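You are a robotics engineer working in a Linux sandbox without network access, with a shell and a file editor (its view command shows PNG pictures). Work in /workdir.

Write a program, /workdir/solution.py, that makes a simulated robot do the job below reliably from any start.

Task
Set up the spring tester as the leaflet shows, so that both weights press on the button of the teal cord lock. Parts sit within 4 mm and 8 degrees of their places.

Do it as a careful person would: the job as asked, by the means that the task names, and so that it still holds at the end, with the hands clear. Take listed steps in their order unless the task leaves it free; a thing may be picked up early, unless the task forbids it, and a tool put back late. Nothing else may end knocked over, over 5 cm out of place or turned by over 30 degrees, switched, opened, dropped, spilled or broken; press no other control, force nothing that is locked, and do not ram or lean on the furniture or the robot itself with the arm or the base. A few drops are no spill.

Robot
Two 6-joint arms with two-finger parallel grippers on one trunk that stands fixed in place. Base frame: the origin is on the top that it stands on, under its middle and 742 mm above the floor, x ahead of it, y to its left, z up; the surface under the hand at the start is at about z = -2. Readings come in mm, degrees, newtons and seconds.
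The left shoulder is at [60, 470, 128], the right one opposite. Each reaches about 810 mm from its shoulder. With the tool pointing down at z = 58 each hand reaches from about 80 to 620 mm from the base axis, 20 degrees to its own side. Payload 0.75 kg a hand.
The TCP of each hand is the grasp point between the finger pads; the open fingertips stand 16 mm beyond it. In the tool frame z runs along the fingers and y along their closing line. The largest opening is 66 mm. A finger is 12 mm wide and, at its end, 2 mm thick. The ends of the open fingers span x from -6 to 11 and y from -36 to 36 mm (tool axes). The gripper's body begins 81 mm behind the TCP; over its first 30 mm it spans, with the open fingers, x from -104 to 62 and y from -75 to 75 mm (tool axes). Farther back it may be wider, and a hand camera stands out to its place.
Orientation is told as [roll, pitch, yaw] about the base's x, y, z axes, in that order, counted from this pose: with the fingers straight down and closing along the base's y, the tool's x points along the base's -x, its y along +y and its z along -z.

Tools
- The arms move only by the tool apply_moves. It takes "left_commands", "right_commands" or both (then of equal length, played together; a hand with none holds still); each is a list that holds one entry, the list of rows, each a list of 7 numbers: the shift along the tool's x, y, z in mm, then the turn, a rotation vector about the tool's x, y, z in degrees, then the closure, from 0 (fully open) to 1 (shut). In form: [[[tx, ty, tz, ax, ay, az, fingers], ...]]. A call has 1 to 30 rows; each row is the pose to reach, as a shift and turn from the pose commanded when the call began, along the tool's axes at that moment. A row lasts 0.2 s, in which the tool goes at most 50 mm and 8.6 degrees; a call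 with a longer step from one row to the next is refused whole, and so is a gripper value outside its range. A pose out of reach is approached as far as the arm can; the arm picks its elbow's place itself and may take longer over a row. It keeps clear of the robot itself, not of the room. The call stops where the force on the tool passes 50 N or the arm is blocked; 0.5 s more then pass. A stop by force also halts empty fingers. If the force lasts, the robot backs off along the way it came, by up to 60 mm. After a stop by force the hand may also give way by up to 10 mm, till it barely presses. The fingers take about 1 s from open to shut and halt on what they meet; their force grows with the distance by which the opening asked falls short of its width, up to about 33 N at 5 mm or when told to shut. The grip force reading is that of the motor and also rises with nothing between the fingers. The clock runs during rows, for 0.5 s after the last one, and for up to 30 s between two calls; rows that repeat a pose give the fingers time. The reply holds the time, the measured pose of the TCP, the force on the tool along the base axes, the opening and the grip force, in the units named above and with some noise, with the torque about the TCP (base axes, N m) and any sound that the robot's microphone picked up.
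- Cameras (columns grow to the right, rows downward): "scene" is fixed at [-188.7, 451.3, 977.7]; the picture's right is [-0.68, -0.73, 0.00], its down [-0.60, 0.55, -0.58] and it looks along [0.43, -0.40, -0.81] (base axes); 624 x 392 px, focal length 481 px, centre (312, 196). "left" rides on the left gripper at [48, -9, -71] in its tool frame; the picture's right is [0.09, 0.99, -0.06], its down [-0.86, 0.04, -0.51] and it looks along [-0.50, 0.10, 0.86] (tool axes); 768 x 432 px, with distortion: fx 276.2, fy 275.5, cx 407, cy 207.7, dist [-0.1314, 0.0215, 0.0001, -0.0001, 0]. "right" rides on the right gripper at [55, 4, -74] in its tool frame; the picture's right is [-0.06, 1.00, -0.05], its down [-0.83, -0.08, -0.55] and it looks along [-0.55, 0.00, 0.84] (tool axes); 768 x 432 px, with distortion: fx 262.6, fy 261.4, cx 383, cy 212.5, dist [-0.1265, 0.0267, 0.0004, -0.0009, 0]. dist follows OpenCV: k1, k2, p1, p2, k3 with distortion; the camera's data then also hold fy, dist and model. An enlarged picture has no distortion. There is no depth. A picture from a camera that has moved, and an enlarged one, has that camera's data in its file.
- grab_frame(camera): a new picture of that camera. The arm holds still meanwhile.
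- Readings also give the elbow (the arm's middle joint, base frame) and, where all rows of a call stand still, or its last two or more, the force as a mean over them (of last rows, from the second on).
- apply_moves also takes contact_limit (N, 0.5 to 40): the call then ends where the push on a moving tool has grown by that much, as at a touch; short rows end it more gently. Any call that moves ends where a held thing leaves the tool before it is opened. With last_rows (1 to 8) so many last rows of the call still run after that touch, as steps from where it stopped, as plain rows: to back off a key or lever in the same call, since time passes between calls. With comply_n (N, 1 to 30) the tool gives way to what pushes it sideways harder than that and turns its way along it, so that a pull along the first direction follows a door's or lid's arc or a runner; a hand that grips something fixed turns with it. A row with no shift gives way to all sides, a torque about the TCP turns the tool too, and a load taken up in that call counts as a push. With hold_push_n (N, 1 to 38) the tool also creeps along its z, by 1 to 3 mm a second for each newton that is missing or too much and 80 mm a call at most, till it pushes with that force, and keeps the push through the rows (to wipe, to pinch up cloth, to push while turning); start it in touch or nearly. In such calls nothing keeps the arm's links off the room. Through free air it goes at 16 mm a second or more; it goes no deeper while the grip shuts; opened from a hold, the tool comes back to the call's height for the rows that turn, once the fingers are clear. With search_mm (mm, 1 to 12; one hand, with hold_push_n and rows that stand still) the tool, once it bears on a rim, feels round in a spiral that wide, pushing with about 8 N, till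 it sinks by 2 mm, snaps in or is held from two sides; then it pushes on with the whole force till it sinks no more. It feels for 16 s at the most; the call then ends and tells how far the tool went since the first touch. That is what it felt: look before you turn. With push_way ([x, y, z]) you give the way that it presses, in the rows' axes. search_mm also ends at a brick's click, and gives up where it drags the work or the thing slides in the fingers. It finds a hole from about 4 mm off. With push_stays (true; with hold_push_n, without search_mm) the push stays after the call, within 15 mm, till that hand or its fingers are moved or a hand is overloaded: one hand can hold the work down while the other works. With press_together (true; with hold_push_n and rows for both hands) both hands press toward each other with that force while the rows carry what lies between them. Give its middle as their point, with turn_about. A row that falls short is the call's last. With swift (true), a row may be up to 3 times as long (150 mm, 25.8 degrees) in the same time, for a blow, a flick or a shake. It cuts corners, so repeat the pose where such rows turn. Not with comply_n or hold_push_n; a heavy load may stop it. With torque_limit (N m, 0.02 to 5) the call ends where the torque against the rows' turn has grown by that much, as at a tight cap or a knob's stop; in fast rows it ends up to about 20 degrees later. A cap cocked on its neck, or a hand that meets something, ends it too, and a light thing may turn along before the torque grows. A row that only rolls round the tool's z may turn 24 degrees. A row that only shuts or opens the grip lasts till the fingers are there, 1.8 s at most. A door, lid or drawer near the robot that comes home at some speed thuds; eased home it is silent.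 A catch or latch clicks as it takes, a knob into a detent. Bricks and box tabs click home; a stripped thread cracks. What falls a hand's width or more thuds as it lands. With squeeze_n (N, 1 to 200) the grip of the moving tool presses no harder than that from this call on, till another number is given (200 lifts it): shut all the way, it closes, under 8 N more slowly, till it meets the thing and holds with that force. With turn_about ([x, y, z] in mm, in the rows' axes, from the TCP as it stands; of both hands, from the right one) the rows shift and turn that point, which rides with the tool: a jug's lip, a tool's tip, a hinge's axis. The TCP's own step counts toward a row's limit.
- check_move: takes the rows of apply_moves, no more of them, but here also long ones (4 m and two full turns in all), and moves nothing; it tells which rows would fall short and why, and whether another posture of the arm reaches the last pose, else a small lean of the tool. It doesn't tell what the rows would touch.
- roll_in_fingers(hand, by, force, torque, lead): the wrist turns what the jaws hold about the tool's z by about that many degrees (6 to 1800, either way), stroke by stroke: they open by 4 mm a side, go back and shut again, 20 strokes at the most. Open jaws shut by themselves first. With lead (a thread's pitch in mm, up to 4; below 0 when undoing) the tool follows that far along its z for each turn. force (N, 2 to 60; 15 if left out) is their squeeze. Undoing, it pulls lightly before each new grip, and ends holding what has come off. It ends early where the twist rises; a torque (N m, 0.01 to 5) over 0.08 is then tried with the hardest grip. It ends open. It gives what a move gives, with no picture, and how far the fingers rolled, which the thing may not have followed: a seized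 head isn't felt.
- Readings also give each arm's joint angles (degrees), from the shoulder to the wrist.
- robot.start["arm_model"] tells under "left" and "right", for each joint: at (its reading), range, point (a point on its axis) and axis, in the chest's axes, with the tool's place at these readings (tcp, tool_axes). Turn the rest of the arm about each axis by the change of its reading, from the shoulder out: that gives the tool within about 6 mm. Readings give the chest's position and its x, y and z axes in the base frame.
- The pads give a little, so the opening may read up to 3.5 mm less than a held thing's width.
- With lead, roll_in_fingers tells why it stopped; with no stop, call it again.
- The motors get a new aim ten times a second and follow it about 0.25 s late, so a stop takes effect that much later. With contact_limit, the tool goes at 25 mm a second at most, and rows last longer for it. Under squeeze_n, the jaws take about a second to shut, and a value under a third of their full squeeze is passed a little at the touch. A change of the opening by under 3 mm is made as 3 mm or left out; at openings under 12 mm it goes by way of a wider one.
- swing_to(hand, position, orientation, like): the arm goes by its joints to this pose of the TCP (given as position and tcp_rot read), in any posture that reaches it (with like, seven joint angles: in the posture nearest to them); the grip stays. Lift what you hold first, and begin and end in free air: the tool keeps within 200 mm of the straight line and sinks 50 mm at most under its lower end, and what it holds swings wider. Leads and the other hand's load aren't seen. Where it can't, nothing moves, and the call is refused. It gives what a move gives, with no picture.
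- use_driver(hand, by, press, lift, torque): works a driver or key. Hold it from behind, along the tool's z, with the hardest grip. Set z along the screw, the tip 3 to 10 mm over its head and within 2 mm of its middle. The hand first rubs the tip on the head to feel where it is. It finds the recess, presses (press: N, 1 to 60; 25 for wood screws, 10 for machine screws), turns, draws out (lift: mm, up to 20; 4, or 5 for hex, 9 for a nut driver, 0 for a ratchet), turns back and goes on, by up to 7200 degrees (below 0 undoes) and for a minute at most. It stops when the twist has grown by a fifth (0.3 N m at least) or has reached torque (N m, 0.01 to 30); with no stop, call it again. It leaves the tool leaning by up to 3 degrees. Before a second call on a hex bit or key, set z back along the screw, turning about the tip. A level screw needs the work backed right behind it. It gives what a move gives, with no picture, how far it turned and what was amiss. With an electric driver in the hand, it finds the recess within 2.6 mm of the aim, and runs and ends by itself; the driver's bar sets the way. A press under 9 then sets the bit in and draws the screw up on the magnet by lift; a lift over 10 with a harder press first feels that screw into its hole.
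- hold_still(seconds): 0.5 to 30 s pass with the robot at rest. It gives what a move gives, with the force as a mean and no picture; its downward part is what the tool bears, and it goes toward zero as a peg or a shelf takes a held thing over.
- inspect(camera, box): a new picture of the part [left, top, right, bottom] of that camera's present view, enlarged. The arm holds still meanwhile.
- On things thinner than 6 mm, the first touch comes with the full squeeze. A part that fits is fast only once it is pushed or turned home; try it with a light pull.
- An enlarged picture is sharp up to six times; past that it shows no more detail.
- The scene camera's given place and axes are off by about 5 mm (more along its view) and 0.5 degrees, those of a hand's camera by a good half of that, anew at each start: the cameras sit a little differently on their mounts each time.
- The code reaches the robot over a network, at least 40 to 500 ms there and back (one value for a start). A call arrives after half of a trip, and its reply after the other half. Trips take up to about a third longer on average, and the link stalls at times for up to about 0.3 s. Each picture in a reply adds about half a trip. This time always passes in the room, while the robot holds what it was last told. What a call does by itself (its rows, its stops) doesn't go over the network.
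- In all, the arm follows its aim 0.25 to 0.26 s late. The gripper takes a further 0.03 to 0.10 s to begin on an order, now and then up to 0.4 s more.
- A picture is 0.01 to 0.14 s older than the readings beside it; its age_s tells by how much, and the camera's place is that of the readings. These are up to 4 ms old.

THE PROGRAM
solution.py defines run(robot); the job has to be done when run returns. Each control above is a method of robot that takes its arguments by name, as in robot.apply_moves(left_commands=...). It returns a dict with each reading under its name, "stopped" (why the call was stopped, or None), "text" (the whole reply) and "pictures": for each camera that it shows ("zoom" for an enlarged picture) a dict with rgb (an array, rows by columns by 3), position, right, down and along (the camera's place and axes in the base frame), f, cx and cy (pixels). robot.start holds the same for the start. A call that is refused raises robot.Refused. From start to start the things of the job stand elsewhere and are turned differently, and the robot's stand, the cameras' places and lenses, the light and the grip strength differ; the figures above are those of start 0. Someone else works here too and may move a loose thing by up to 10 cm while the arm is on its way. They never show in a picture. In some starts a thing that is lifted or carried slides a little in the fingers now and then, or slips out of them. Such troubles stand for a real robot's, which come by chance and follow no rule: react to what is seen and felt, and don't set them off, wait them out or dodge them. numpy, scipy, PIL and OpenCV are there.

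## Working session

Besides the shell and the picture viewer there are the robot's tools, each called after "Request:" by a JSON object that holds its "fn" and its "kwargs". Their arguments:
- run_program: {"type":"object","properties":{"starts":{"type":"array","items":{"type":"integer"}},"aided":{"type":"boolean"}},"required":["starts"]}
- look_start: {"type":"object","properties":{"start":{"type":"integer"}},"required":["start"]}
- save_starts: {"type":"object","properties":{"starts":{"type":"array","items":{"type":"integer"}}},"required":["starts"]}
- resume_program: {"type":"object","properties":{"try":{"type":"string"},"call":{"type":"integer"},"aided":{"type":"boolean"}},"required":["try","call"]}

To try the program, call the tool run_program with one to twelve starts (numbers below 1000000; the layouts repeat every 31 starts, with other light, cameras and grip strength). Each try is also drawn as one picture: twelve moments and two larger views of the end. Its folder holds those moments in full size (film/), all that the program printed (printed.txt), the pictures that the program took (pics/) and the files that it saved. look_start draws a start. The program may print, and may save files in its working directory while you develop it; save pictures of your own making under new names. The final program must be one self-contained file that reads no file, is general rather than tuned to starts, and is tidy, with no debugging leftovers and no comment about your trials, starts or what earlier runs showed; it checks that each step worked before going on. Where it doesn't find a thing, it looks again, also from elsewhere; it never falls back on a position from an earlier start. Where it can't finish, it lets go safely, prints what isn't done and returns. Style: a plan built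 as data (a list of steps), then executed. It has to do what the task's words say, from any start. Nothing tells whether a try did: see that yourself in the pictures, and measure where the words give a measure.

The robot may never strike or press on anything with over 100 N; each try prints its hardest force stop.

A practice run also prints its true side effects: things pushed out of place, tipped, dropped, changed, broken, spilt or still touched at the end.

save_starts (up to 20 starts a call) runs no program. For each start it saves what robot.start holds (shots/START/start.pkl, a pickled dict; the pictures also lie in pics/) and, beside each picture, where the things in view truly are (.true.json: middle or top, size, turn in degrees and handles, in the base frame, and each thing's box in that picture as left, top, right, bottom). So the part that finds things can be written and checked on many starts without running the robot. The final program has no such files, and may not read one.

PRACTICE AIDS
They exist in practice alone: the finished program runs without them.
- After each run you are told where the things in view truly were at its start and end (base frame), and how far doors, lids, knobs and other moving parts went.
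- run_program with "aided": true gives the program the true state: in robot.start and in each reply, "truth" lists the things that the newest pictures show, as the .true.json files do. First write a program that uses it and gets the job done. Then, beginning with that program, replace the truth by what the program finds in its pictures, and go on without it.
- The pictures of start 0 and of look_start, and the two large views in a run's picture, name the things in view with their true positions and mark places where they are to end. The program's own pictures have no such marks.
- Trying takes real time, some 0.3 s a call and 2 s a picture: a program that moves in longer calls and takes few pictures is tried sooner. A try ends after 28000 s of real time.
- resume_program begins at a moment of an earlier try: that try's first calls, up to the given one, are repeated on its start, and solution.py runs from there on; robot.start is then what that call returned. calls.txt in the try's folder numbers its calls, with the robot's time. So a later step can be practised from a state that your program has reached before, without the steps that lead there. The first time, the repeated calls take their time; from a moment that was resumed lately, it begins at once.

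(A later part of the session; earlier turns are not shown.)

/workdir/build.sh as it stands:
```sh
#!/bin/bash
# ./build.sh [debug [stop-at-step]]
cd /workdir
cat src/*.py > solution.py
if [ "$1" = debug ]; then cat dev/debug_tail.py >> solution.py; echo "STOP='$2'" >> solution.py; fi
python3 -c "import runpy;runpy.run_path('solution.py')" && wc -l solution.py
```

```bash
cd /workdir && ./build.sh && md5sum solution.py dev/solution_v3.py; cat src/a_geom.py src/b_arm.py
```

```text
1484 solution.py
2bc4a230b9527dfcc2d1201844fdd4b8  solution.py
2bc4a230b9527dfcc2d1201844fdd4b8  dev/solution_v3.py
"""Sets up the spring tester: nest, cord lock, two posts, bridge, push rod and two weights.

The steps are listed in PLAN, at the end of this file. The arms' readings are first corrected against
the tester's base; parts are then found by fitting their edges to the hand cameras' pictures, and each
is measured on the table, in the fingers and in its seat.

Units are mm, degrees and newtons. A pose is a 4 x 4 matrix in the base frame.
"""
import itertools
from collections import defaultdict, namedtuple
from dataclasses import dataclass, replace
from functools import cached_property

import cv2
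import numpy as np
from scipy.optimize import least_squares
from scipy.spatial import ConvexHull
from scipy.spatial.transform import Rotation

# ---------------------------------------------------------------- geometry

X, Y, Z = np.eye(3)
TOOL_DOWN = np.diag([-1.0, 1.0, -1.0])
norm = np.linalg.norm


class Trouble(Exception):
    """A step did not work out."""


def unit(v):
    return v / (norm(v, axis=-1, keepdims=True) + 1e-12)


def turn(vector):
    return cv2.Rodrigues(np.radians(np.asarray(vector, float)))[0]


def turn_vector(matrix):
    return Rotation.from_matrix(matrix[..., :3, :3]).as_rotvec(degrees=True)


def turns_about(axis, angles):
    """Rotation matrices about coordinate axis 0, 1 or 2, for an array of angles."""
    c, s = np.cos(np.radians(angles)), np.sin(np.radians(angles))
    out = np.zeros(np.shape(angles) + (3, 3))
    i, j = (axis + 1) % 3, (axis + 2) % 3
    out[..., axis, axis] = 1
    out[..., i, i], out[..., j, j], out[..., i, j], out[..., j, i] = c, c, -s, s
    return out


def frame(axes=np.eye(3), origin=(0, 0, 0)):
    out = np.zeros(np.broadcast_shapes(np.shape(axes)[:-2], np.shape(origin)[:-1]) + (4, 4))
    out[..., :3, :3], out[..., :3, 3], out[..., 3, 3] = axes, origin, 1
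    return out


def shift(vector):
    return frame(origin=vector)


def nudge(six):
    return frame(turn(six[3:]), six[:3])


def as_six(pose):
    return np.concatenate([pose[..., :3, 3], turn_vector(pose)], -1)


def inverse(pose):
    return np.linalg.inv(pose)


def carry(pose, points):
    return np.asarray(points) @ pose[:3, :3].T + pose[:3, 3]


def angle_between(a, b):
    return np.degrees(np.arccos(np.clip((unit(a) * unit(b)).sum(-1), -1, 1)))


def heading(v):
    return np.degrees(np.arctan2(v[..., 1], v[..., 0]))


def box(xs, ys, zs):
    return np.stack(np.meshgrid(xs, ys, zs, indexing="ij"), -1).reshape(-1, 3).astype(float)


def between(a, b, count):
    """Poses on the straight way from a (left out) to b."""
    step = as_six(inverse(a) @ b)
    return np.array([a @ nudge(step * k / count) for k in range(1, count + 1)])


# ---------------------------------------------------------------- arms

WIDEST = 66.0
FLANGE = np.array([[0.0, 0, 1], [0, 1, 0], [-1, 0, 0]])
STIFFNESS = np.array([0.9, 2.4, 2.6, 1.5, 1.5, 0.25])  # N m per degree that a joint lags
SAG = 0.14  # degrees of lag per N m of the arm's own weight
FRICTION = np.array([0.25, 0.15, 0.15, 0.1, 0.13, 0.3])  # degrees of lag without load
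LOAD_FRICTION = 0.07  # and per N m of load
LOWEST, HIGHEST = np.array([[-130, -125, 14, -150, 14, -168], [130, -11, 150, 150, 122, 168]])


class Arm:
    """One arm. `q` holds the motors' angles; `offsets` turns them into the links' true angles."""

    def __init__(self, robot, side):
        self.robot, self.side = robot, side
        model = robot.start["arm_model"][side]
        points = np.array(model["point"] + [model["tcp"]]) + robot.start["chest position"]
        self.shoulder = points[1]
        self.lengths = norm(np.diff(points[[1, 3, 5, 7]], axis=0), axis=1)
        self.home = frame(TOOL_DOWN, (320, 0.9 * self.shoulder[1], 330))
        self.offsets = np.zeros(6)
        self.factors = np.tile([0.0, 1.1, 1.0, 0.85], (6, 1))  # for each joint, of the terms of its lag
        self.doubts = np.tile(np.diag([0.1, 0.3, 0.2, 0.3]) ** 2, (6, 1, 1))
        self.take(robot.start)
        self.lens = robot.start["pictures"][side]
        self.told_mount = inverse(self.chain(self.q)[0]) @ camera_pose(self.lens)
        self.mount = self.told_mount
        self.command = None
        self.resting = False
        self.closure = 0.0
        self.load = 0.0
        self.greens = []  # the table's colour in the pictures of this hand's camera

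    def chain(self, q):
        """The tool's pose, and a point and the axis of each joint."""
        q = np.asarray(q, float)
        axes, place, points, directions = np.eye(3), self.shoulder + 0 * q[..., :3], [], []
        for joint, (axis, length) in enumerate(zip((2, 1, 1, 0, 1, 0), (0, *self.lengths[:2], 0, 0, self.lengths[2]))):
            axes = axes @ turns_about(axis, q[..., joint])
            points.append(place)
            directions.append(axes[..., axis])
            place = place + length * axes[..., 0]
        return frame(axes @ FLANGE, place), np.stack(points, -2), np.stack(directions, -2)

    def angles(self, pose):
        """Link angles for tool poses; the elbow's is 0 where a pose is out of reach."""
        upper, fore, hand = self.lengths
        wrist = pose[..., :3, 3] - hand * pose[..., :3, 2] - self.shoulder
        waist = heading(wrist)
        bend = np.arccos(np.clip(((wrist ** 2).sum(-1) - upper ** 2 - fore ** 2) / (2 * upper * fore), -1, 1))
        lift = -np.degrees(np.arctan2(wrist[..., 2], norm(wrist[..., :2], axis=-1))
                           + np.arctan2(fore * np.sin(bend), upper + fore * np.cos(bend)))
        bend = np.degrees(bend)
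        rest = np.swapaxes(turns_about(2, waist) @ turns_about(1, lift + bend), -1, -2) @ pose[..., :3, :3] @ FLANGE.T
        wrists = np.degrees([np.arctan2(rest[..., 1, 0], -rest[..., 2, 0]), np.arccos(np.clip(rest[..., 0, 0], -1, 1)),
                             np.arctan2(rest[..., 0, 1], rest[..., 0, 2])])
        return np.stack([waist, lift, bend, *wrists], -1)

    def tool(self, q=None):
        return self.chain((self.q if q is None else q) + self.offsets)[0]

    def solve(self, pose):
        return self.angles(pose) - self.offsets

    def travel(self, poses):
        """How far the joints, all together, have to turn to reach each pose."""
        return abs(self.solve(poses) - self.q).sum(-1)

    def body(self, q, hand):
        """Centres and radii of balls that fill the arm, and of the `hand` balls that ride with the tool."""
        pose, points, axes = self.chain(q + self.offsets)
        upper, fore = points[:, 2:3] - self.shoulder, points[:, 3:4] - points[:, 2:3]
        spine = 0.96 * upper - 0.19 * np.cross(axes[:, 1:2], upper)  # the upper arm is cranked
        centres = [self.shoulder + spine * np.c_[[0.5, 0.75, 1]], points[:, 2:3] + fore * np.c_[np.linspace(0, 1, 6)],
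                   hand[:, :3] @ np.swapaxes(pose[:, :3, :3], 1, 2) + pose[:, None, :3, 3]]
        return np.concatenate(centres, 1), np.concatenate([[30] * 3, [38] * 6, hand[:, 3]])

    def raised(self, q, height, inward=0.0):
        """A posture like q, with the tool at least that high and drawn toward the shoulder."""
        pose = self.tool(q)
        pose[2, 3] = max(pose[2, 3], height)
        wrist = pose[:3, 3] - self.lengths[2] * pose[:3, 2] - self.shoulder
        excess = norm(wrist[:2]) - np.sqrt(max(595 ** 2 - wrist[2] ** 2, 1))
        pose[:2, 3] -= unit(wrist[:2]) * max(inward, excess)
        return np.clip(self.solve(pose), LOWEST, HIGHEST)

    def window(self, points=None):
        """The box in the camera's picture that holds the points, or the whole picture."""
        size = np.array(np.shape(self.lens["rgb"])[1::-1])
        if points is None:
            return [0, 0, *size.tolist()]
        local = carry(inverse(self.tool() @ self.mount), points)
        flat = np.clip(local[:, :2] / np.maximum(local[:, 2:], 1), -2, 2)
        square, (k1, k2) = (flat ** 2).sum(1, keepdims=True), self.lens.get("dist", (0, 0))[:2]
        bent = flat * (1 + k1 * square + k2 * square ** 2)
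        pixels = np.clip(bent * self.lens["f"] + (self.lens["cx"], self.lens["cy"]), 0, size)
        extent = size * max(*np.ptp(pixels, axis=0) / size, 1 / 6)
        corner = np.clip((pixels.min(0) + pixels.max(0) - extent) / 2, 0, size - extent)
        return np.concatenate([corner, corner + extent]).astype(int).tolist()

    def torques(self, q, force, point=(0, 0, 0)):
        """Joint torques (N m) of a force on a point given in the tool's frame."""
        pose, points, axes = self.chain(q)
        lever = (pose @ np.append(point, 1))[..., None, :3] - points
        return (axes * np.cross(lever, force)).sum(-1) / 1000

    def own_weight(self, q):
        _, points, axes = self.chain(q)
        total = self.torques(q, -9.8 * Z, (-9, 0, -120))
        for joint, weight in ((1, 7.8), (2, 7.4)):
            lever = points[..., joint:joint + 2, :].mean(-2, keepdims=True) - points
            total = total + (axes * np.cross(lever, -weight * Z)).sum(-1) / 1000 * (np.arange(6) <= joint)
        return total

    def take(self, reply):
        axes = Rotation.from_euler("xyz", reply[self.side + "_tcp_rot"], degrees=True).as_matrix() @ TOOL_DOWN
        self.q = self.angles(frame(axes, reply[self.side + "_position"]))
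        self.opening, self.readings = reply[self.side + "_gripper_width"], reply[self.side + "_joint angles"]
        self.reply = reply

    def lags(self, q, ways):
        """The terms by which each joint trails its aim: a constant, friction, its own weight and the load."""
        weight, burden = self.own_weight(q), self.torques(q, -self.load * Z)
        rub = FRICTION + LOAD_FRICTION * abs(weight + burden)
        return np.stack([np.ones_like(rub), rub * ways, -SAG * weight, -burden / STIFFNESS], -1)

    def learn(self, target, ways):
        """Refines the lags' factors, with a Kalman filter, from where a move through free air has ended."""
        terms = self.lags(target, ways) * abs(ways)[:, None]
        self.doubts[:, 0, 0] += 0.025 ** 2
        spread = (self.doubts @ terms[..., None])[..., 0]
        gain = spread / ((spread * terms).sum(1, keepdims=True) + 0.15 ** 2)
        self.factors += gain * np.clip(target - self.q, -0.3, 0.3)[:, None]
        self.doubts -= gain[..., None] * spread[:, None]

    def aims(self, path, ways=0.0, press=0.0):
        """Poses to command so that soft, rubbing joints come to `path`, going their `ways`."""
        push = np.reshape(press, (-1, 1)) * self.torques(path, -Z) / STIFFNESS
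        return self.chain(path + (self.lags(path, ways) * self.factors).sum(-1) + push)[0]

    def synchronise(self):
        """Rows count from the commanded pose, so give the arm a known one where it stands."""
        aim = self.aims(self.q[None])[0]
        orientation = Rotation.from_matrix(aim[:3, :3] @ TOOL_DOWN).as_euler("xyz", degrees=True)
        try:
            self.take(self.robot.swing_to(hand=self.side, position=aim[:3, 3].tolist(),
                                          orientation=orientation.tolist(), like=self.readings))
            self.command = aim
        except self.robot.Refused:
            if self.command is None:
                self.command = self.chain(self.q)[0]

    def send(self, aims, closures=None):
        if self.command is None or norm((self.command - self.chain(self.q)[0])[:3, 3]) > 30:
            self.synchronise()
        self.resting = False
        closures = np.full(len(aims), self.closure) if closures is None else closures
        for first in range(0, len(aims), 30):
            part = slice(first, first + 30)
            rows = np.column_stack([as_six(inverse(self.command) @ aims[part]), closures[part]])
            self.take(self.robot.apply_moves(**{self.side + "_commands": [rows.tolist()]}))
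            self.command, self.closure = aims[part][-1], closures[part][-1]
            if self.reply["stopped"]:
                self.command = None
                raise Trouble(f"the {self.side} arm stopped: {self.reply['stopped']}")

    def come_to_rest(self):
        for _ in range(6):
            if not self.resting:
                before = self.tool()
                self.take(self.robot.hold_still(seconds=0.5))
                self.resting = norm((self.tool() - before)[:3, 3]) < 0.7

    def follow(self, path, press=0.0, free=False):
        """Runs through joint angles, a row for each, and then takes the strain off the joints."""
        steps = np.diff(np.vstack([self.q, path]), axis=0)
        moving = np.cumsum(abs(steps[::-1]), 0)[::-1] > 0.04
        ways = np.sign(steps) * (moving | (abs(steps).sum(0) > 0.3))
        press = np.broadcast_to(press, len(path))
        self.send(self.aims(np.vstack([path, path[-1], path[-1]]), np.vstack([ways, ways[-1], 0 * ways[-1]]),
                            np.append(press, [press[-1], 0])))
        if free:
            self.learn(path[-1], ways[-1])

    def glide(self, way):
        """Runs along closely spaced postures, starting and ending gently."""
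        poses = self.tool(way)
        steps = as_six(inverse(poses[:-1]) @ poses[1:])
        effort = np.cumsum([0, *np.max([norm(steps[:, :3], axis=1) / 24, norm(steps[:, 3:], axis=1) / 4.5,
                                        abs(np.diff(way, axis=0)).max(1) / 6], 0)])
        marks = effort[-1] * (1 - np.cos(np.linspace(0, np.pi, int(effort[-1]) + 3)[1:])) / 2
        self.follow(np.column_stack([np.interp(marks, effort, joint) for joint in way.T]), free=True)
        if norm((self.tool() - poses[-1])[:3, 3]) > 4.5:  # the robot may have changed the aim to keep clear of itself
            self.synchronise()

    def line(self, goal, step, free=False):
        start = self.tool()
        gap = as_six(inverse(start) @ goal)
        count = int(np.ceil(max(norm(gap[:3]) / step, norm(gap[3:]) / 5, 1)))
        self.follow(self.solve(between(start, goal, count)), free=free)

    def settle(self, goal, within=0.6, points=((0, 0, 14),), tries=6):
        """Steps toward a pose until some points of the tool are that close, height counting less."""
        target = self.solve(goal)
        for _ in range(tries):
            if norm((carry(self.tool(), points) - carry(goal, points)) * (1, 1, 0.5), axis=1).max() < within:
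                break
            self.follow(target[None], free=True)

    def bend_elbow(self):
        """A stretched elbow may fold the wrong way, but not while the wrist is at its stop."""
        if self.q[2] < 10:
            tipped = np.array([*self.q[:4], 126, self.q[5]])
            bent = tipped + (0, -18, 30, 0, 0, 0)
            self.follow(np.vstack([np.linspace(self.q, tipped, 8), np.linspace(tipped, bent, 12)]))

    def fingers(self, opening, rows=1):
        """Opens or shuts the fingers over so many rows and waits for them."""
        closures = np.linspace(1 - min(self.opening / WIDEST, 1), 1 - opening / WIDEST, rows + 1)[1:]
        closures = np.clip(np.append(closures, [closures[-1]] * 2), 0, 1)
        self.send(np.repeat(self.aims(self.q[None]), len(closures), 0), closures)


def camera_pose(picture):
    axes = np.column_stack([picture["right"], picture["down"], picture["along"]])
    return frame(Rotation.from_matrix(axes).as_matrix(), picture["position"])
```

```bash
cd /workdir && cat src/c_shapes.py; cat dev/lib.py; cat dev/debug_tail.py; cat dev/tsurvey.py; ls runs | tail -20
```

```text
# ---------------------------------------------------------------- shapes


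class Shape:
    """Convex pieces, which hide and bump, and the edges that a picture shows.

    Edges are `lines` (two ends), and, round upright axes, `rings` (x, z, radius, depth under z)
    and the outlines of `sleeves` (x, radius, foot, top).
    """

    def __init__(self, pieces, lines=(), rings=(), sleeves=()):
        self.faces = [np.unique(ConvexHull(piece).equations.round(5), axis=0) for piece in pieces]
        self.pieces, self.lines, self.rings, self.sleeves = pieces, list(lines), list(rings), list(sleeves)
        self.corners = np.vstack(pieces)
        self.middle = (self.corners.min(0) + self.corners.max(0)) / 2
        self.radius = norm(self.corners - self.middle, axis=1).max()
        self.height = self.corners[:, 2].max()

    def joined(self, other, x, z):
        place = x * X + z * Z
        return Shape(self.pieces + [piece + place for piece in other.pieces],
                     self.lines + [line + place for line in other.lines],
                     self.rings + [np.add(ring, (x, z, 0, 0)) for ring in other.rings],
                     self.sleeves + [np.add(sleeve, (x, 0, z, z)) for sleeve in other.sleeves])

    def gap(self, points):
        return np.min([(points @ face[:, :3].T + face[:, 3]).max(-1) for face in self.faces], 0)

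    def hides(self, points, eye):
        hidden = np.zeros(len(points), bool)
        close = norm(np.cross(unit(points - eye), self.middle - eye), axis=1) < self.radius
        for face in self.faces:
            near, far = points[close] @ face[:, :3].T + face[:, 3] + 0.15, face[:, :3] @ eye + face[:, 3] + 0.15
            crossing = near / (near - far + 1e-9)
            hidden[close] |= np.where(near >= far, crossing, 0).max(1) < np.where(near < far, crossing, 1).min(1)
        return hidden

    def edges(self, eye, spacing):
        """Points on the edges, their directions, and the points whose being in sight counts for them."""
        lines, rows = list(self.lines), []
        for x, radius, foot, top in self.sleeves:
            aside = np.degrees(np.arccos(radius / max(norm((eye - x * X)[:2]), radius)))
            for rim in x * X + radius * turns_about(2, heading(eye - x * X) + np.array([aside, -aside]))[..., 0]:
                lines.append((rim + foot * Z, rim + top * Z))
        for a, b in np.array(lines, float):
            count = int(norm(np.cross(b - a, unit(eye - a))) / spacing + 0.5)
            points = a + np.outer(np.arange(count) + 0.5, b - a) / max(count, 1)
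            rows.append(np.hstack([points, 0 * points + unit(b - a), points]))
        for x, z, radius, depth in self.rings:
            axes = turns_about(2, np.linspace(0, 360, int(6.3 * radius / spacing) + 2, endpoint=False))
            points = (x, 0, z) + radius * axes[..., 0]
            rows.append(np.hstack([points - depth * Z, axes[..., 1], points]))
        return np.split(np.vstack(rows), 3, axis=1)


def rectangle(xs, ys, z):
    corners = box(xs, ys, [z])[[0, 1, 3, 2, 0]]
    return list(zip(corners, corners[1:]))


def hole(x, z, radius, chamfer):
    return [(x, z, radius, chamfer), (x, z, radius + chamfer, 0)]


def drum(*levels):
    """Corners of a round piece with a (radius, z) at each level."""
    spokes = turns_about(2, np.arange(0, 360, 15.0))[..., 0]
    return np.vstack([radius * spokes + z * Z for radius, z in levels])


def block(length, width, height, rings=(), marks=()):
    xs, ys = (-length / 2, length / 2), (-width / 2, width / 2)
    uprights = list(zip(box(xs, ys, [0]), box(xs, ys, [height])))
    lines = [*rectangle(xs, ys, 0), *rectangle(xs, ys, height), *uprights, *marks]
    return Shape([box(xs, ys, (0, height))], lines, rings)


def turned(*sections, rings=()):
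    """A stack of cylinders, each (radius, foot, top, chamfer at the foot, chamfer at the top)."""
    levels = [{(r - low, foot), (r, foot + low), (r, top - high), (r - high, top)}
              for r, foot, top, low, high in sections]
    rims = [(0, z, radius, 0) for level in levels for radius, z in sorted(level)]
    return Shape([drum(*level) for level in levels], (), [*rims, *rings],
                 [(0, r, foot + low, top - high) for r, foot, top, low, high in sections])


def finger_shape(opening):
    """Both fingers in the tool's frame, drawn a little too large."""
    blade = np.vstack([box((-3.5, 9.5), (-1, 3.5), [17.5]), box((-30, 30), (7, 36), [-57])])
    mount = box((-30, 30), (7, 90), (-75, -45))
    return Shape([(piece + Y * opening / 2) * (1, side, 1) for piece in (blade, mount) for side in (1, -1)])


def hand_balls(opening):
    """Balls (x, y, z, radius) that fill the hand, in the tool's frame."""
    balls = [(50, 0, -82, 17), (35, 0, -92, 16), (-12, 0, -120, 38), (-60, 0, -115, 30), (-95, 0, -116, 36),
             (0, 0, -165, 40), (0, 0, -200, 42), *[(*place, 19) for place in box((-5, 16), range(-65, 66, 26), [-86])]]
    for depth, across, side in box((1, 4, 8, 14, 22, 33, 47, 63, 80), (-1, 0, 1), (-1, 1)):
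        radius = 0.75 + 0.17 * depth
        balls.append((3 - 0.04 * depth + across * (4.2 + 0.14 * depth),
                      side * (opening / 2 + 0.11 * depth + radius), 16 - depth, radius))
    return np.array(balls)


HAND = Shape([box((-120, 65), (-80, 80), (-240, 20))])
TRUNK = Shape([drum((56, -10), (56, 65), (40, 125)) - 5 * X,
               np.vstack([drum((32, 100)) - 5 * X, box((-250, -70), (-60, 60), [750])]),
               *[box((-155, 182), (y - 102, y + 102), (-10, 22)) for y in (-470, 470)],
               *[np.vstack([box((-140, 135), (y - 75, y + 75), (0, 80)), box((20, 100), (y - 60, y + 60), [160])])
                 for y in (-470, 470)]])
LEAFLET = Shape([np.vstack([box((0, 193), (-215, 215), (-10, 3)), box([135], (-215, 215), [268])])])
FENCE = Shape([np.vstack([box((-200, 600), [-680], (-200, 900)), box((-200, 180), [565], (-200, 900)),
                          box([600], [485], (-200, 900))])])  # the arms keep inside it, off the walls


# ---------------------------------------------------------------- the things of the job

UPRIGHT = 0 * Z
ANY_SPIN = frame(turns_about(2, np.arange(0, 360, 15.0)))
END_FOR_END = frame(turn(180 * Y), 59 * Z)


@dataclass(eq=False)
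class Kind:
    name: str
    shape: Shape
    colour: object  # a test on a pixel's redness, blueness and lightness, each against the table's
    size: float  # scale of its patch of colour
    deck: float  # height of that patch
    rests: tuple = (UPRIGHT,)  # turns to the ways in which it can lie, the likeliest first
    grips: tuple = ()  # where the fingertips pinch it (shift and turn), each with its width there
    spins: tuple = tuple(ANY_SPIN)  # moves that leave it looking the same
    parks: tuple = (UPRIGHT,)  # the rests in which it may be put down on the table
    weight: float = 0.4
    plain: bool = False  # whether it has its colour all over
    headings: tuple = (0,)  # how it may be turned against its patch
    aside: tuple = (0, 0)  # how far it is held off its seat for the camera to see past: at least, and at full lean
    short: float = 0.0  # how far short of its seat it is let go, where pressing would buckle the sprung stack

    def lying(self, rest, yaw, place):
        """Its pose when it lies that way with its middle over a place."""
        pose = frame(turn(yaw * Z) @ turn(rest)) @ shift(-self.shape.middle)
        return shift(place - carry(pose, self.shape.corners)[:, 2].min() * Z) @ pose


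BASE = Kind("base", block(130, 80, 18, hole(-42, 18, 4.2, 1) + hole(0, 18, 12.2, 1) + hole(42, 18, 4.2, 1),
                          rectangle((-35, 35), (-35.5, -22.5), 18)),
            lambda red, blue, light: (blue > 0.15) & (blue - red > 0.17) & (blue + red > 0), 36, 18, headings=(0, 180))
RACK = Kind("rack", block(124, 100, 22),
            lambda red, blue, light: (red - blue > 0.28) & (abs(red - 0.35) < 0.2), 40, 22, headings=(0, 90))
BRIDGE = Kind("bridge", block(108, 22, 14, hole(-42, 14, 4.3, 1) + hole(0, 14, 4.2, 1) + hole(42, 14, 4.3, 1)),
              lambda red, blue, light: (red > 0.45) & (red + blue > 0.3), 16, 14, (UPRIGHT, 90 * X, 14 * Y),
              tuple(((x, 0, 7, roll, 0, 0), width) for roll, width in ((0, 22), (90, 14))
                    for x in (0, -22, 22, -44, 44)),
              tuple(ANY_SPIN[::12]), (UPRIGHT, 40 * X))
WEIGHT = Kind("weight", turned((22, 0, 18, 0, 0), rings=hole(0, 18, 6, 1.2)),
              lambda red, blue, light: is_grey(red, blue) & (light < -0.25), 13, 18, (UPRIGHT, 90 * Y, 38 * Y),
              (((0, 0, 9.5, 0, 0, 0), 44),), weight=2.0, aside=(25, 100), short=1.2)
ROD = Kind("push rod", turned((4, 0, 36.3, 1, 0), (22, 36.3, 41, 0, 0), (5.5, 41, 91, 0, 1.8)),
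           lambda red, blue, light: is_grey(red, blue) & (light > -0.65), 12, 41, (UPRIGHT, 109 * Y, 63 * Y, 86 * Y),
           (((0, 0, 74, 0, 0, 0), 11), ((0, 0, 62, 0, 0, 0), 11)), parks=(109 * Y,), aside=(0, 90))
NEST = Kind("nest", turned((12, 0, 16, 1, 0.5), rings=hole(0, 16, 5.7, 1.3)),
            lambda red, blue, light: (abs(red - 0.35) < 0.27) & (np.minimum(red, 0.3) + blue < -0.08), 8, 16,
            (UPRIGHT, 90 * Y, 180 * Y),
            (((0, 0, 11, 0, 0, 0), 24), ((0, 0, 8, 90, 0, 0), 16), ((0, 0, 5, 0, 0, 0), 24)), parks=(UPRIGHT, 90 * Y))
POST = Kind("post", turned((4, 0, 9.5, 1.2, 0), (7, 9.5, 49.5, 0, 0), (4, 49.5, 59, 0, 1.2)),
            lambda red, blue, light: is_grey(red, blue), 7, 14, (UPRIGHT, 90 * Y, 65 * Y),
            (((0, 0, 38, 0, 0, 0), 14), ((0, 0, 43, 0, 0, 0), 14), ((1, 0, 29.5, 90, 0, 0), 59)),
            (*ANY_SPIN, *END_FOR_END @ ANY_SPIN), (90 * Y,))
LOCK = Kind("cord lock",
            turned((5.3, 0, 15.3, 0, 0), (5, 15.3, 16.7, 0, 0), (3.7, 16.7, 20.7, 0, 0), (5.15, 20.7, 23.1, 0, 0)),
            lambda red, blue, light: (red < -0.17) & (red + blue < -0.08), 6, 11, (90 * Y, UPRIGHT, 180 * Y),
            (((0, 0, 13.3, 0, 0, 0), 11), ((0, 0, 7, 0, 0, 0), 11), ((3, 0, 11, 90, 0, 0), 21)),
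            parks=(UPRIGHT, 90 * Y), weight=0.0, plain=True)
STEEL = (WEIGHT, ROD, POST)
RACK_HOLES = box((-42, 42), (-25, 25), [13])


def is_grey(red, blue):
    return (abs(red - 0.18) < 0.12) & (abs(blue - 0.16) < 0.18) & (abs(red - blue) < 0.24)


def is_table(red, blue):
    return (abs(red) < 0.075) & (blue < 0.07) & (blue > -0.16)


class Thing:
    def __init__(self, kind):
        self.kind = kind
        self.pose = None  # where it was last seen
        self.score = 0.0  # how surely; 0 while it is missing
        self.seat = None  # its pose on the base, once it is fitted
        self.bears = []  # the kind and the place of each part that is fitted to it

    @property
    def shape(self):
        return self.kind.shape

    def middle(self):
        return carry(self.pose, self.shape.middle)


import glob,pickle,json,sys,time
for _f in sorted(glob.glob('/workdir/src/*.py')): exec(compile(open(_f).read(),_f,'exec'))
np.set_printoptions(suppress=True,precision=2,linewidth=200)
from PIL import Image
def sv(name,ims,cols=1,scale=1):
    h=max(i.shape[0] for i in ims);w=max(i.shape[1] for i in ims)
    M=np.zeros((h*((len(ims)+cols-1)//cols),w*cols,3),np.uint8)
    for k,i in enumerate(ims):M[k//cols*h:k//cols*h+i.shape[0],k%cols*w:k%cols*w+i.shape[1]]=i
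    if scale!=1:M=cv2.resize(M,None,fx=scale,fy=scale,interpolation=cv2.INTER_AREA)
    Image.fromarray(M).save(name)
def crop(v,shape,pose,size=400,txt='',blockers=(),gamma=.65,dots=True):
    c=v.project(carry(pose,shape.corners));m=(c.min(0)+c.max(0))/2;h=min((c.max(0)-c.min(0)).max()*.58+3,450)
    k=size/2/h;M=np.array([[k,0,size/2-k*m[0]],[0,k,size/2-k*m[1]]])
    im=cv2.warpAffine((255*(v.image/255)**gamma).astype('u1'),M,(size,size),flags=cv2.INTER_CUBIC)
    if dots:
        p,n,_=v.outline(shape,pose,blockers)
        for u in (v.project(carry(pose,p))-m)*k+size/2: cv2.circle(im,tuple(np.round(u*16).astype(int).tolist()),10,(255,0,255),-1,cv2.LINE_AA,4)
    cv2.putText(im,txt,(3,14),0,.45,(255,255,0),1,cv2.LINE_AA)
    return im
KIND={k.name:k for k in(BASE,RACK,BRIDGE,WEIGHT,ROD,NEST,POST,LOCK)}
SH={'tester base':BASE,'brass nest':NEST,'cord lock':LOCK,'tester post':POST,'guide bridge':BRIDGE,'push rod':ROD,'ring weight':WEIGHT,'tester rack':RACK}
SH={k:v.shape for k,v in SH.items()}
def true_pose(x,truth=()):
    sh=SH[x['name']]
    if x['name']=='cord lock':
        b=[t for t in truth if t['name']=='teal lock button']
        ax=-unit(np.array(b[0]['axis'])) if b else -turn(Z*x['yaw'])[:,0]
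        return frame(swing(Z,ax),np.array(x['centre'])-8*ax)
    return frame(turn(Z*x['yaw']),np.array(x['centre'])-sh.middle[2]*Z)
def level(shape,pose): return shift(carry(pose,shape.middle))

def load(run):
    d=glob.glob(f'/workdir/runs/{run}')[0];L=pickle.load(open(d+'/log.pkl','rb'));L['dir']=d;L['by']={r['n']:r for r in L['rec']}
    F=sorted(glob.glob(d+'/pics/*_zoom.png'),key=lambda f:int(f.split('/')[-1].split('_')[0]))
    if len(F)!=len(L['rec']):print('pictures',len(F),len(L['rec']))
    for r,f in zip(L['rec'],F):r['file']=f
    return L
def view_of(L,n):
    r=L['by'][n];p=dict(r['pic']);p['rgb']=np.array(Image.open(r['file']).convert('RGB'))
    return View(p,r['camera'],(finger_shape(r['opening']),r['tool']),r['greens'] if 'greens' in r else [r['green']]),r
def blockers_of(f): return [(KIND[k].shape if isinstance(k,str) else Shape(*k),p) for k,p in f['blockers']]
def kind_of(f): return replace(KIND[f['kind']],shape=Shape(*f['shape'])) if 'shape' in f else KIND[f['kind']]
class Fake:
    def __init__(s,start): s.start=start
def job_of(L):
    j=Job(Fake(L['start']));w=j.world;S=L['survey']
    for a,(o,m) in zip(j.arms,L['cal']):
        a.offsets,a.mount=o,m;a.q=a.solve(frame(TOOL_DOWN,(320,.9*a.shoulder[1],330)))
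    for t,(n,p,s) in zip(w.things,S['things']):t.pose,t.score=p,s
    w.seen,w.bare,w.room,w.leaflets,w.table,w.mapped=S['seen'],S['bare'],S['room'].astype(float),S['leaflets'],S['table'],True
    return j
def swing(a,b): return turn(unit(np.cross(a,b))*angle_between(a,b))


# ======== dev only
import pickle,time,traceback
np.set_printoptions(suppress=True,precision=2,linewidth=200)
DBG=open('debug.txt','w');REC=[];JOB=[]
def dbg(*a):
    print(*a,file=DBG,flush=True)
def _wrap(cls,name,after=None,before=None):
    f=getattr(cls,name)
    def g(self,*a,**k):
        if before:before(self,*a,**k)
        r=f(self,*a,**k)
        if after:after(self,r,*a,**k)
        return r
    setattr(cls,name,g)
def _sh(s): return s.__dict__.setdefault('_t',(s.pieces,s.lines,s.rings,s.sleeves))
TN={'base':'tester base','rack':'tester rack','bridge':'guide bridge','weight':'ring weight','push rod':'push rod','nest':'brass nest','post':'tester post','cord lock':'cord lock'}
class _Robot:
    def __init__(s,r): s.r=r;s.n=0;s.truth=None
    def __getattr__(s,k):
        f=getattr(s.r,k)
        if k in('start','Refused'):return f
        def g(**a):
            s.n+=1;r=f(**a);s.last=r
            if k=='inspect':s.truth=r.get('truth')
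            if r['stopped'] or 'ound' in r['text']:dbg('   !!',s.n,r['stopped'],[l for l in r['text'].split('\n') if 'ound' in l])
            return r
        return g
def _look(job,view,*a,**k):
    p=dict(job.robot.last['pictures']['zoom']);p.pop('rgb')
    view.rec=dict(n=job.robot.n,pic=p,camera=view.camera,tool=job.arm.tool(),opening=job.arm.opening,side=job.arm.side,q=job.arm.q,fits=[],truth=job.robot.truth,table=job.world.table,wide=not a,greens=list(view.greens));REC.append(view.rec)
def _locate(view,s,shape,pose,pivot,doubt,blockers=()):
    view.rec['fits'].append(dict(kind=shape.name,start=pose,pivot=pivot,doubt=doubt,pose=s.pose,score=s.score,support=s.support,shape=_sh(shape.shape),blockers=[(_sh(b),p) for b,p in blockers]))
def terr(kind,pose):
    m=carry(pose,{'cord lock':8*Z,'base':9*Z}.get(kind.name,kind.shape.middle))
    c=[m-x['centre'] for x in JOB[0].robot.truth or () if x['name']==TN[kind.name]]
    return 'at '+str(m.round(1))+' z'+str(pose[:3,2])+(' err '+str(min(c,key=norm).round(1)) if c else '')
def _sight(job,r,thing,doubt,*a,**k):
    f=max(REC[-1]['fits'],key=lambda f:f['score']);P=f['pivot']
    dbg('   sight',job.robot.n,thing.kind.name,r,round(f['score'],2),as_six(inverse(P)@f['pose']@inverse(f['start'])@P),terr(thing.kind,f['pose']))
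_wrap(Job,'look',_look);_wrap(View,'locate',_locate);_wrap(Job,'sight',_sight)
_wrap(Job,'examine',lambda j,s,kind,*a:dbg('   examine',j.robot.n,kind.name,round(s.score,2),terr(kind,s.pose)))
_wrap(Job,'measure_grip',lambda j,r,*a,**k:dbg('   grip',j.robot.n,len(REC[-1]['fits']),round(max(REC[-1]['fits'],key=lambda f:f['support'])['score'],2),as_six(shift(-PINCH)@j.grip@inverse(j._g)@shift(PINCH)),j.arm.opening,terr(j.held.kind,j.held.pose)),lambda j,*a,**k:setattr(j,'_g',j.grip))
_wrap(Job,'go',lambda j,r,T:dbg('  go',j.robot.n,j.arm.side,T[:3,3].round(),j.arm.q.round(),'off',(j.arm.tool()-T)[:3,3].round(1)))
_wrap(Arm,'settle',lambda a,r,T,*x,**k:dbg('   settle',a.robot.n-a._n,(a.tool()-T)[:3,3],turn_vector(a.tool()@inverse(T))),lambda a,*x,**k:setattr(a,'_n',a.robot.n))
_wrap(Arm,'line',lambda a,r,T,*x,**k:dbg('   line',a.robot.n,(a.tool()-T)[:3,3],a.reply[a.side+'_ft_force']))
_wrap(Job,'wiggle',lambda j,r,T,*a:dbg('   wiggle',j.robot.n,(j.arm.tool()-T)[:3,3],j.arm.reply[j.arm.side+'_ft_force']))
_wrap(World,'plan',lambda w,m,t,*a:dbg('  plan',t.kind.name,m.arm.side,round(m.cost,1),'lean',np.degrees(np.arcsin(-m.tool[2,0])).round(),m.arm.solve(m.tool).round(),None if m.goal is None else (m.goal[:3,3],m.goal[:3,2]),round(time.process_time()-w._t,1),'s'),lambda w,*a:setattr(w,'_t',time.process_time()))
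_wrap(Job,'seek',None,lambda j,t:dbg('  SEEK',t.kind.name))
_wrap(Job,'__init__',lambda j,*a:JOB.append(j))
MOT=[]
_wrap(Arm,'send',lambda a,r,aims,*x,**k:MOT.append(dict(n=a.robot.n,side=a.side,q0=a._q0,q1=a.q,aims=a.angles(aims),load=a.load,f=a.reply[a.side+'_ft_force'],path=a._path,ways=a._ways)),lambda a,*x,**k:setattr(a,'_q0',a.q))
_wrap(Arm,'aims',None,lambda a,path,ways=0.,*x:(setattr(a,'_path',path),setattr(a,'_ways',ways)))
FAULT=0;DROPPED={}
_follow=Arm.follow;_glide=Arm.glide;FAULTY=()
def _faulty_glide(arm,way):
    job=JOB[0]
    if FAULT and job.held is not None and job.held not in DROPPED and (not FAULTY or job.held.kind.name in FAULTY):
        rng=np.random.default_rng(int(abs(job.robot.start['left_position'][0])*10)+len(DROPPED)+100*FAULT);DROPPED[job.held]=1
        def follow(path,**k):
            n=rng.integers(2,len(path));p=np.vstack([path,path[-1],path[-1]])[:n+3];c=np.where(np.arange(len(p))<n-1,1,1-(job.width+7)/66)
            dbg('  FAULT',job.held.kind.name,n,len(path),arm.tool(path[n])[:3,3].round())
            try:arm.send(arm.aims(p),c)
            finally:arm.opening=0;arm.closure=c[-1]
            raise Trouble('injected drop')
        arm.follow=follow
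        try:_glide(arm,way)
        finally:del arm.follow
    _glide(arm,way)
Arm.glide=_faulty_glide
_ti=Trouble.__init__
def _tinit(s,*a): dbg('  TROUBLE',JOB[0].robot.n,*a);_ti(s,*a)
Trouble.__init__=_tinit
_attempt=attempt
def attempt(job,step,*a):
    dbg('STEP',step.name,'call',job.robot.n,'t',job.arm.reply['time_s'],'cpu',round(time.process_time()))
    if STOP and step.name.startswith(STOP):raise SystemExit
    r=_attempt(job,step,*a)
    if step.action.__name__=='calibrate':
        for a in job.arms:dbg('  CAL',a.side,a.offsets,as_six(inverse(a.told_mount)@a.mount))
        dbg('  CAL base',as_six(job.world.base.pose))
    if step.action.__name__=='survey':
        dbg('  LEAFLETS',[as_six(p).round() for p in job.world.leaflets])
        w=job.world;SURVEY.update(things=[(t.kind.name,t.pose,t.score) for t in w.things],seen=w.seen.copy(),bare=w.bare.copy(),room=w.room.astype('f2'),leaflets=w.leaflets,table=w.table)
    return r
SURVEY={}
_run=run
def run(robot):
    try:_run(_Robot(robot))
    except SystemExit:pass
    finally:
        j=JOB[0];dbg('END call',j.robot.n,'t',j.arm.reply['time_s'],'cpu',round(time.process_time()))
        pickle.dump(dict(rec=REC,survey=SURVEY,mot=MOT,cal=[(a.offsets,a.mount) for a in j.arms],start=dict(robot.start)),open('log.pkl','wb'))
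_wrap(Arm,'synchronise',lambda a,r:dbg('   sync',a.robot.n,a.side,(a.tool()-a._s)[:3,3],a.reply['time_s']-a._ts),lambda a:(setattr(a,'_s',a.tool()),setattr(a,'_ts',a.reply['time_s'])))
_wrap(Job,'lookout',lambda j,r,T:dbg('  LOOKOUT',j.held.kind.name,(r-T)[:3,3]) if abs(r-T).max()>0 else None)
exec(open('/workdir/dev/lib.py').read())
from multiprocessing import Pool
def one(run):
  L=load(run);out=[run]
  for px in(380,230):
    j=job_of(L);w=j.world;w.workers=j.arms;true=w.leaflets
    w.mapped=False;w.room*=0;w.leaflets=[shift((px,y,0)) for y in(-420,0,420)]
    for t in w.things[1:]:t.score=0
    worst=[999]
    def go(tool):
        way=w.route(j.arm,tool,j.hand())
        if way is None:raise Trouble('no way')
        c,r=j.arm.body(way,j.hand());worst.append(min((LEAFLET.gap(carry(inverse(p),c))-r).min() for p in true));j.arm.q=way[-1]
    j.go=go;j.look=lambda:None;n0=None
    try:
      for n,(v,u) in enumerate(j.sweep(j.arms)):
        if u<.04 and n0 is None:n0=n+1;w0=min(worst)
    except Trouble as e:out.append(str(e))
    out+=['|',px,n0,round(u,3),round(w0) if n0 else None,round(min(worst))]
  return out
D={}
for f in sorted(glob.glob('/workdir/runs/0[3-5]*/log.pkl')):
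    d=f.split('/')[-2]
    if 'LEAFLETS' in open(f[:-7]+'debug.txt').read():D[int(d.split('start')[1])%31]=d
with Pool(2) as p:
    for k,o in zip(sorted(D),p.imap(one,[D[k] for k in sorted(D)])):print(k,*o,flush=True)
048_start2029
049_start1013
049_start1021
049_start1041
049_start1048
049_start1096
049_start2029
050_start2029
050_start2036
050_start2037
050_start2038
050_start2039
050_start2040
050_start2041
050_start2042
050_start2043
050_start2044
050_start2045
050_start2060
051_start2038
```

```bash
cd /workdir && cat > dev/leaf.py <<'E'
exec(open('/workdir/dev/lib.py').read())
D={}
for f in sorted(glob.glob('/workdir/runs/0[3-5]*/debug.txt')):
    d=f.split('/')[-2]
    for l in open(f):
        if 'LEAFLETS' in l:D[int(d.split('start')[1])%31]=(d,l.strip().replace('array','').replace(' ',''))
for k in sorted(D):print(k,*D[k])
E
python3 dev/leaf.py; nproc; cat src/d_vision.py
```

```text
0 030_start124 LEAFLETS[([471.,30.,-1.,0.,0.,-2.]),([393.,-546.,-1.,0.,0.,-6.])]
1 030_start125 LEAFLETS[([423.,-522.,-6.,0.,0.,-6.]),([510.,81.,-6.,0.,0.,-4.])]
2 042_start1118 LEAFLETS[([537.,-543.,-4.,0.,0.,-4.])]
3 030_start127 LEAFLETS[([285.,-582.,-7.,0.,0.,-28.])]
4 042_start1027 LEAFLETS[([495.,-132.,-9.,0.,0.,-2.]),([429.,-672.,-9.,0.,0.,20.])]
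5 030_start129 LEAFLETS[([417.,180.,-10.,0.,0.,12.]),([513.,-543.,-10.,0.,0.,4.])]
6 031_start130 LEAFLETS[([471.,63.,-2.,0.,0.,8.]),([444.,-588.,-2.,0.,0.,4.])]
7 031_start131 LEAFLETS[([408.,126.,-3.,0.,0.,-8.]),([396.,-750.,-3.,0.,0.,0.])]
8 031_start132 LEAFLETS[([522.,-486.,-4.,0.,0.,-8.]),([384.,237.,-4.,0.,0.,20.])]
9 031_start133 LEAFLETS[([465.,63.,-3.,0.,0.,0.]),([468.,-726.,-3.,0.,0.,-2.])]
10 031_start134 LEAFLETS[([495.,150.,-2.,0.,0.,-2.]),([297.,-507.,-2.,0.,0.,-40.])]
11 049_start1096 LEAFLETS[([465.,-90.,-3.,0.,0.,-8.])]
12 042_start1066 LEAFLETS[([441.,6.,-7.,0.,0.,6.]),([477.,-507.,-7.,0.,0.,-32.])]
13 031_start137 LEAFLETS[([411.,63.,-4.,0.,0.,12.]),([435.,-579.,-4.,0.,0.,-20.])]
14 049_start2029 LEAFLETS[([441.,117.,-12.,0.,0.,-4.]),([285.,-549.,-12.,0.,0.,18.])]
15 031_start139 LEAFLETS[([441.,-672.,-5.,0.,0.,-2.]),([519.,60.,-5.,0.,0.,0.])]
16 031_start140 LEAFLETS[([411.,-3.,-6.,0.,0.,6.]),([459.,-516.,-6.,0.,0.,2.])]
17 031_start141 LEAFLETS[([567.,-513.,-10.,0.,0.,40.])]
18 049_start1041 LEAFLETS[([489.,144.,-2.,0.,0.,-12.]),([381.,-612.,-2.,0.,0.,10.])]
19 030_start112 LEAFLETS[([489.,-78.,-9.,0.,0.,8.]),([486.,-630.,-9.,0.,0.,24.])]
20 042_start1074 LEAFLETS[([516.,-30.,-9.,0.,0.,-2.]),([444.,-621.,-9.,0.,0.,2.])]
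21 049_start1013 LEAFLETS[([372.,-459.,-8.,0.,0.,-28.]),([483.,114.,-8.,0.,0.,-8.])]
23 051_start2038 LEAFLETS[([453.,153.,-6.,0.,0.,16.]),([552.,-618.,-6.,0.,0.,38.])]
25 049_start1048 LEAFLETS[([474.,-597.,-5.,0.,0.,30.]),([453.,138.,-5.,0.,0.,-4.])]
26 035_start26 LEAFLETS[([483.,129.,-6.,0.,0.,-8.]),([360.,-486.,-6.,0.,0.,-22.])]
28 048_start1082 LEAFLETS[([480.,-48.,-6.,0.,0.,8.]),([420.,-624.,-6.,0.,0.,-18.])]
29 049_start1021 LEAFLETS[([510.,-582.,-8.,0.,0.,12.]),([447.,63.,-8.,0.,0.,10.])]
2
# ---------------------------------------------------------------- seeing

Sighting = namedtuple("Sighting", "pose score support share certainty")
CELL = 3.0
MAP = box(np.arange(-30, 720, CELL), np.arange(-750, 600, CELL), [0]).reshape(250, 450, 3)


def blurred(layer, mm):
    return cv2.GaussianBlur(layer.astype(np.float32), (0, 0), mm / CELL)


class View:
    """An undistorted picture, its camera's pose, the fingers' shape and pose, and samples of the table's colour."""

    def __init__(self, picture, camera, fingers, greens):
        self.camera, self.fingers, self.greens = camera, fingers, greens
        self.focal, self.centre = picture["f"], np.array([picture["cx"], picture["cy"]]) - 0.5
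        self.image = cv2.GaussianBlur(np.array(picture["rgb"], np.float32), (0, 0), 0.8)
        self.size = np.array(self.image.shape[1::-1])

    @cached_property
    def tones(self):
        """Colour and, counting less because of shadows, brightness, as logarithms."""
        logs = np.log(self.image + 15)
        return 1.4 * logs - 1.15 * logs.mean(2, keepdims=True)

    @cached_property
    def grain(self):
        """For each pixel, how surely an edge runs there and its direction, as a doubled angle."""
        smooth = cv2.GaussianBlur(self.tones, (0, 0), 1.0)
        slope = (cv2.Sobel(smooth, -1, 1, 0) + 1j * cv2.Sobel(smooth, -1, 0, 1)) / 4
        power = (abs(slope) ** 2).sum(2)
        nearby = 0.5 * power + 0.5 * cv2.dilate(power, np.ones((5, 5)))
        return (slope ** 2).sum(2) / (nearby + 4 * np.median(power) + 2e-4)

    @cached_property
    def colours(self):
        """Each pixel's redness, blueness and lightness."""
        logs = np.log(self.image + 6)
        return np.dstack([logs[..., 0] - logs[..., 1], logs[..., 2] - logs[..., 1], logs[..., 1]])

    @cached_property
    def tints(self):
        """The colours against the table's. Where green alone is burnt out, red tells how much of it is missing."""
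        tints = self.colours - np.median(self.greens or [(-0.15, -0.15, 5.2)], 0)
        burnt = (self.image[..., 1:2] > 250) & (self.image[..., :1] < 249)
        return tints + burnt * np.maximum(tints[..., :1], 0) * (-1, -1, 1)

    def sample_green(self):
        """Takes the commonest colour in front of the robot for the table's."""
        places = box(range(40, 400, 4), range(-350, 350, 4), [0])
        colours = self.at(self.colours, self.project(places[self.shows(places, [(TRUNK, np.eye(4))])]))
        colours = colours[(colours[:, 2] > 4.2) & (colours[:, 2] < 5.54)]
        for tolerance in (0.12, 0.06):
            if len(colours) > 1000:
                colours = colours[norm((colours - np.median(colours, 0))[:, :2], axis=1) < tolerance]
        if len(colours) > 1000:
            self.greens.append((*np.median(colours[:, :2], 0), np.percentile(colours[:, 2], 70)))

    def from_above(self, z):
        """The tints on the map's cells at a height, and which cells the picture covers steeply enough."""
        pixels, rays = self.project(MAP + z * Z), MAP + z * Z - self.camera[:3, 3]
        covered = ((pixels > 0) & (pixels < self.size - 1)).all(2) & (unit(rays)[..., 2] < -0.55)
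        return np.moveaxis(self.at(self.tints, pixels), 2, 0), covered

    def patches(self, kind, z):
        """The middle and the heading of each patch on the table that has a kind's colour and size."""
        tints, covered = self.from_above(z)
        mask = kind.colour(*tints) & covered
        merit = blurred(mask, kind.size) - blurred(mask, 1.6 * kind.size)
        peaks = (merit > 0.13) & (merit == cv2.dilate(merit, np.ones((int(kind.size) | 1,) * 2)))
        peaks &= blurred(is_table(*tints[:2]) & covered, kind.size + 20) > 0.06
        peaks[peaks] = self.shows(MAP[peaks] + z * Z, [(TRUNK, np.eye(4))])
        for peak in MAP[peaks][np.argsort(-merit[peaks])]:
            cells = MAP[mask][norm(MAP[mask] - peak, axis=1) < 1.3 * kind.shape.radius]
            middle, (length, width), yaw = cv2.minAreaRect(cells[:, :2].astype(np.float32))
            yield np.append(middle, 0) if kind.shape.lines else peak, yaw + 90 * (width > length)

    def project(self, points):
        local = carry(inverse(self.camera), points)
        return local[..., :2] / np.maximum(local[..., 2:], 1e-3) * self.focal + self.centre

    def shows(self, points, blockers=()):
        pixels = self.project(points)
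        shown = ((pixels > 3) & (pixels < self.size - 4)).all(1)
        for shape, pose in [self.fingers, *blockers]:
            back = inverse(pose)
            shown[shown] = ~shape.hides(carry(back, points[shown]), carry(back, self.camera[:3, 3]))
        return shown

    def at(self, layer, pixels):
        columns, rows = np.moveaxis(np.clip(pixels + 0.5, 0, self.size - 1).astype(int), -1, 0)
        return layer[rows, columns]

    def outline(self, shape, pose, blockers):
        """The edge points in sight, their normals in the picture, and what share of all edges they are."""
        eye = carry(inverse(pose), self.camera[:3, 3])
        points, ways, probes = shape.edges(eye, max(2.5 * norm(eye - shape.middle) / self.focal, shape.radius / 35))
        facing = ~shape.hides(probes, eye) & (norm(np.cross(ways, unit(points - eye)), axis=1) > 0.4)
        shown = facing & self.shows(carry(pose, probes), blockers)
        along = unit(self.project(carry(pose, points + 0.01 * ways)) - self.project(carry(pose, points)))
        return points[shown], along[shown, ::-1] * (1, -1), shown.sum() / facing.sum()

    def crossings(self, pixels, normals, reach):
        """Along each normal, the distances to the four clearest edges and their weights."""
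        steps = np.arange(-reach - 2, reach + 3.0)
        spots = (pixels[:, None] + steps[:, None] * normals[:, None]).astype(np.float32)
        aside = (normals[:, None, ::-1] * (1.5, -1.5)).astype(np.float32)
        sharp, clear = (norm(strip[:, 2:] - strip[:, :-2], axis=2) for strip in (
            sum(cv2.remap(layer, spots + k * aside, None, cv2.INTER_LINEAR, borderMode=cv2.BORDER_REPLICATE)
                for k in (-1, 0, 1)) / 3 for layer in (self.image, self.tones)))
        before, peak, after = sharp[:, :-2], sharp[:, 1:-1], sharp[:, 2:]
        is_peak = (peak > before) & (peak >= after)
        distance = steps[2:-2] + is_peak * 0.5 * (before - after) / (before - 2 * peak + after - 1e-6)
        weight = is_peak * clear[:, 1:-1] ** 2 / (clear[:, 1:-1] ** 2 + 0.05 ** 2)
        best = np.argsort(-weight, axis=1)[:, :4]
        return np.take_along_axis(distance, best, 1), np.take_along_axis(weight, best, 1)

    def locate(self, kind, pose, pivot, doubt, blockers=()):
        """Fits a thing's edges to the picture. `doubt` is how far it may be shifted and turned in `pivot`'s axes."""
        shape, doubt, held = kind.shape, np.array(doubt, float), inverse(pivot) @ pose
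        unseen = Sighting(pose, 0.0, 0.0, 0.0, np.zeros((6, 6)))
        coloured = np.ones(self.size[::-1], bool)
        if kind.plain:
            red, blue, light = np.moveaxis(self.tints, 2, 0)
            coloured = cv2.dilate(np.uint8(kind.colour(red, blue, light) | (light < -1.6)), np.ones((7, 7))) > 0

        def agreement(pixels, normals):
            along = (self.at(self.grain, pixels) * (normals[:, 0] - 1j * normals[:, 1]) ** 2).real
            return np.where(self.at(coloured, pixels), along + 0.15 * kind.plain, -0.6)

        def placed(change):
            return pivot @ nudge(change * doubt) @ held

        def flow(change, points):
            pixels = self.project(carry(placed(change), points))
            moved = [self.project(carry(placed(change + step), points)) for step in np.eye(6) * 1e-3]
            return pixels, np.stack(moved - pixels, -1) * 1e3

        def slid(change):
            """The best plain shift of the outline across the picture, and its merit."""
            points, normals, _ = self.outline(shape, placed(change), blockers)
            if len(points) < 12:
                return -np.inf, change
            few = slice(None, None, len(points) // 160 + 1)
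            pixels, motion = flow(change, points[few])
            drift = motion.mean(0) * (1, 1, 1, 0, 0, 0)
            spread = drift @ drift.T + np.eye(2)
            reach = np.minimum(3 * np.sqrt(np.diag(spread)), 70)
            slides = box(*[np.arange(-r, r, max(1.0, r / 35)) for r in reach], [0])[:, :2]
            changes = change + slides @ inverse(spread) @ drift
            merit = agreement(pixels + slides[:, None], normals[few]).mean(1) - 0.008 * (changes ** 2).sum(1)
            return merit.max(), changes[merit.argmax()]

        loosest = 3 + doubt[3:].argmax()
        turns = (0, -0.6, 0.6, -1.2, 1.2, -2, 2) if doubt[loosest] > 2.5 else (0,)
        change = max((slid(np.eye(6)[loosest] * amount) for amount in turns), key=lambda option: option[0])[1]
        noise = max(0.3, 0.15 * self.focal / norm(carry(pose, shape.middle) - self.camera[:3, 3]))
        for width in (6.0, 3.0, 1.5):
            points, normals, share = self.outline(shape, placed(change), blockers)
            if len(points) < 12:
                return unseen
            pixels, motion = flow(change, points)
            slopes, first = (motion * normals[..., None]).sum(1), change
            distance, weight = self.crossings(pixels, normals, int(2 * width))
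            for blur in width * np.array([1, 0.8, 0.65, 0.5, 0.45, 0.4]):
                pull = weight * np.exp(-0.5 * ((distance - (slopes @ (change - first))[:, None]) / blur) ** 2)
                wanted = (pull * distance).sum(1) / (pull.sum(1) + 1e-9) + slopes @ first
                trust = pull.sum(1) / (pull.sum(1) + 0.15) * min(1, 30 / len(points)) / (noise ** 2 + (blur / 3) ** 2)
                certainty = slopes.T @ (slopes * trust[:, None])
                change = np.linalg.solve(certainty + np.eye(6), slopes.T @ (trust * wanted))
        pixels = self.project(carry(placed(change), points))
        match, apart = agreement(pixels, normals), np.unique(pixels // 4, axis=0, return_index=True)[1]
        return Sighting(placed(change), match.mean() * min(1, share / 0.25) - 0.002 * change @ change,
                        (match[apart] - 0.1).sum(), share, certainty / np.outer(doubt, doubt))
```

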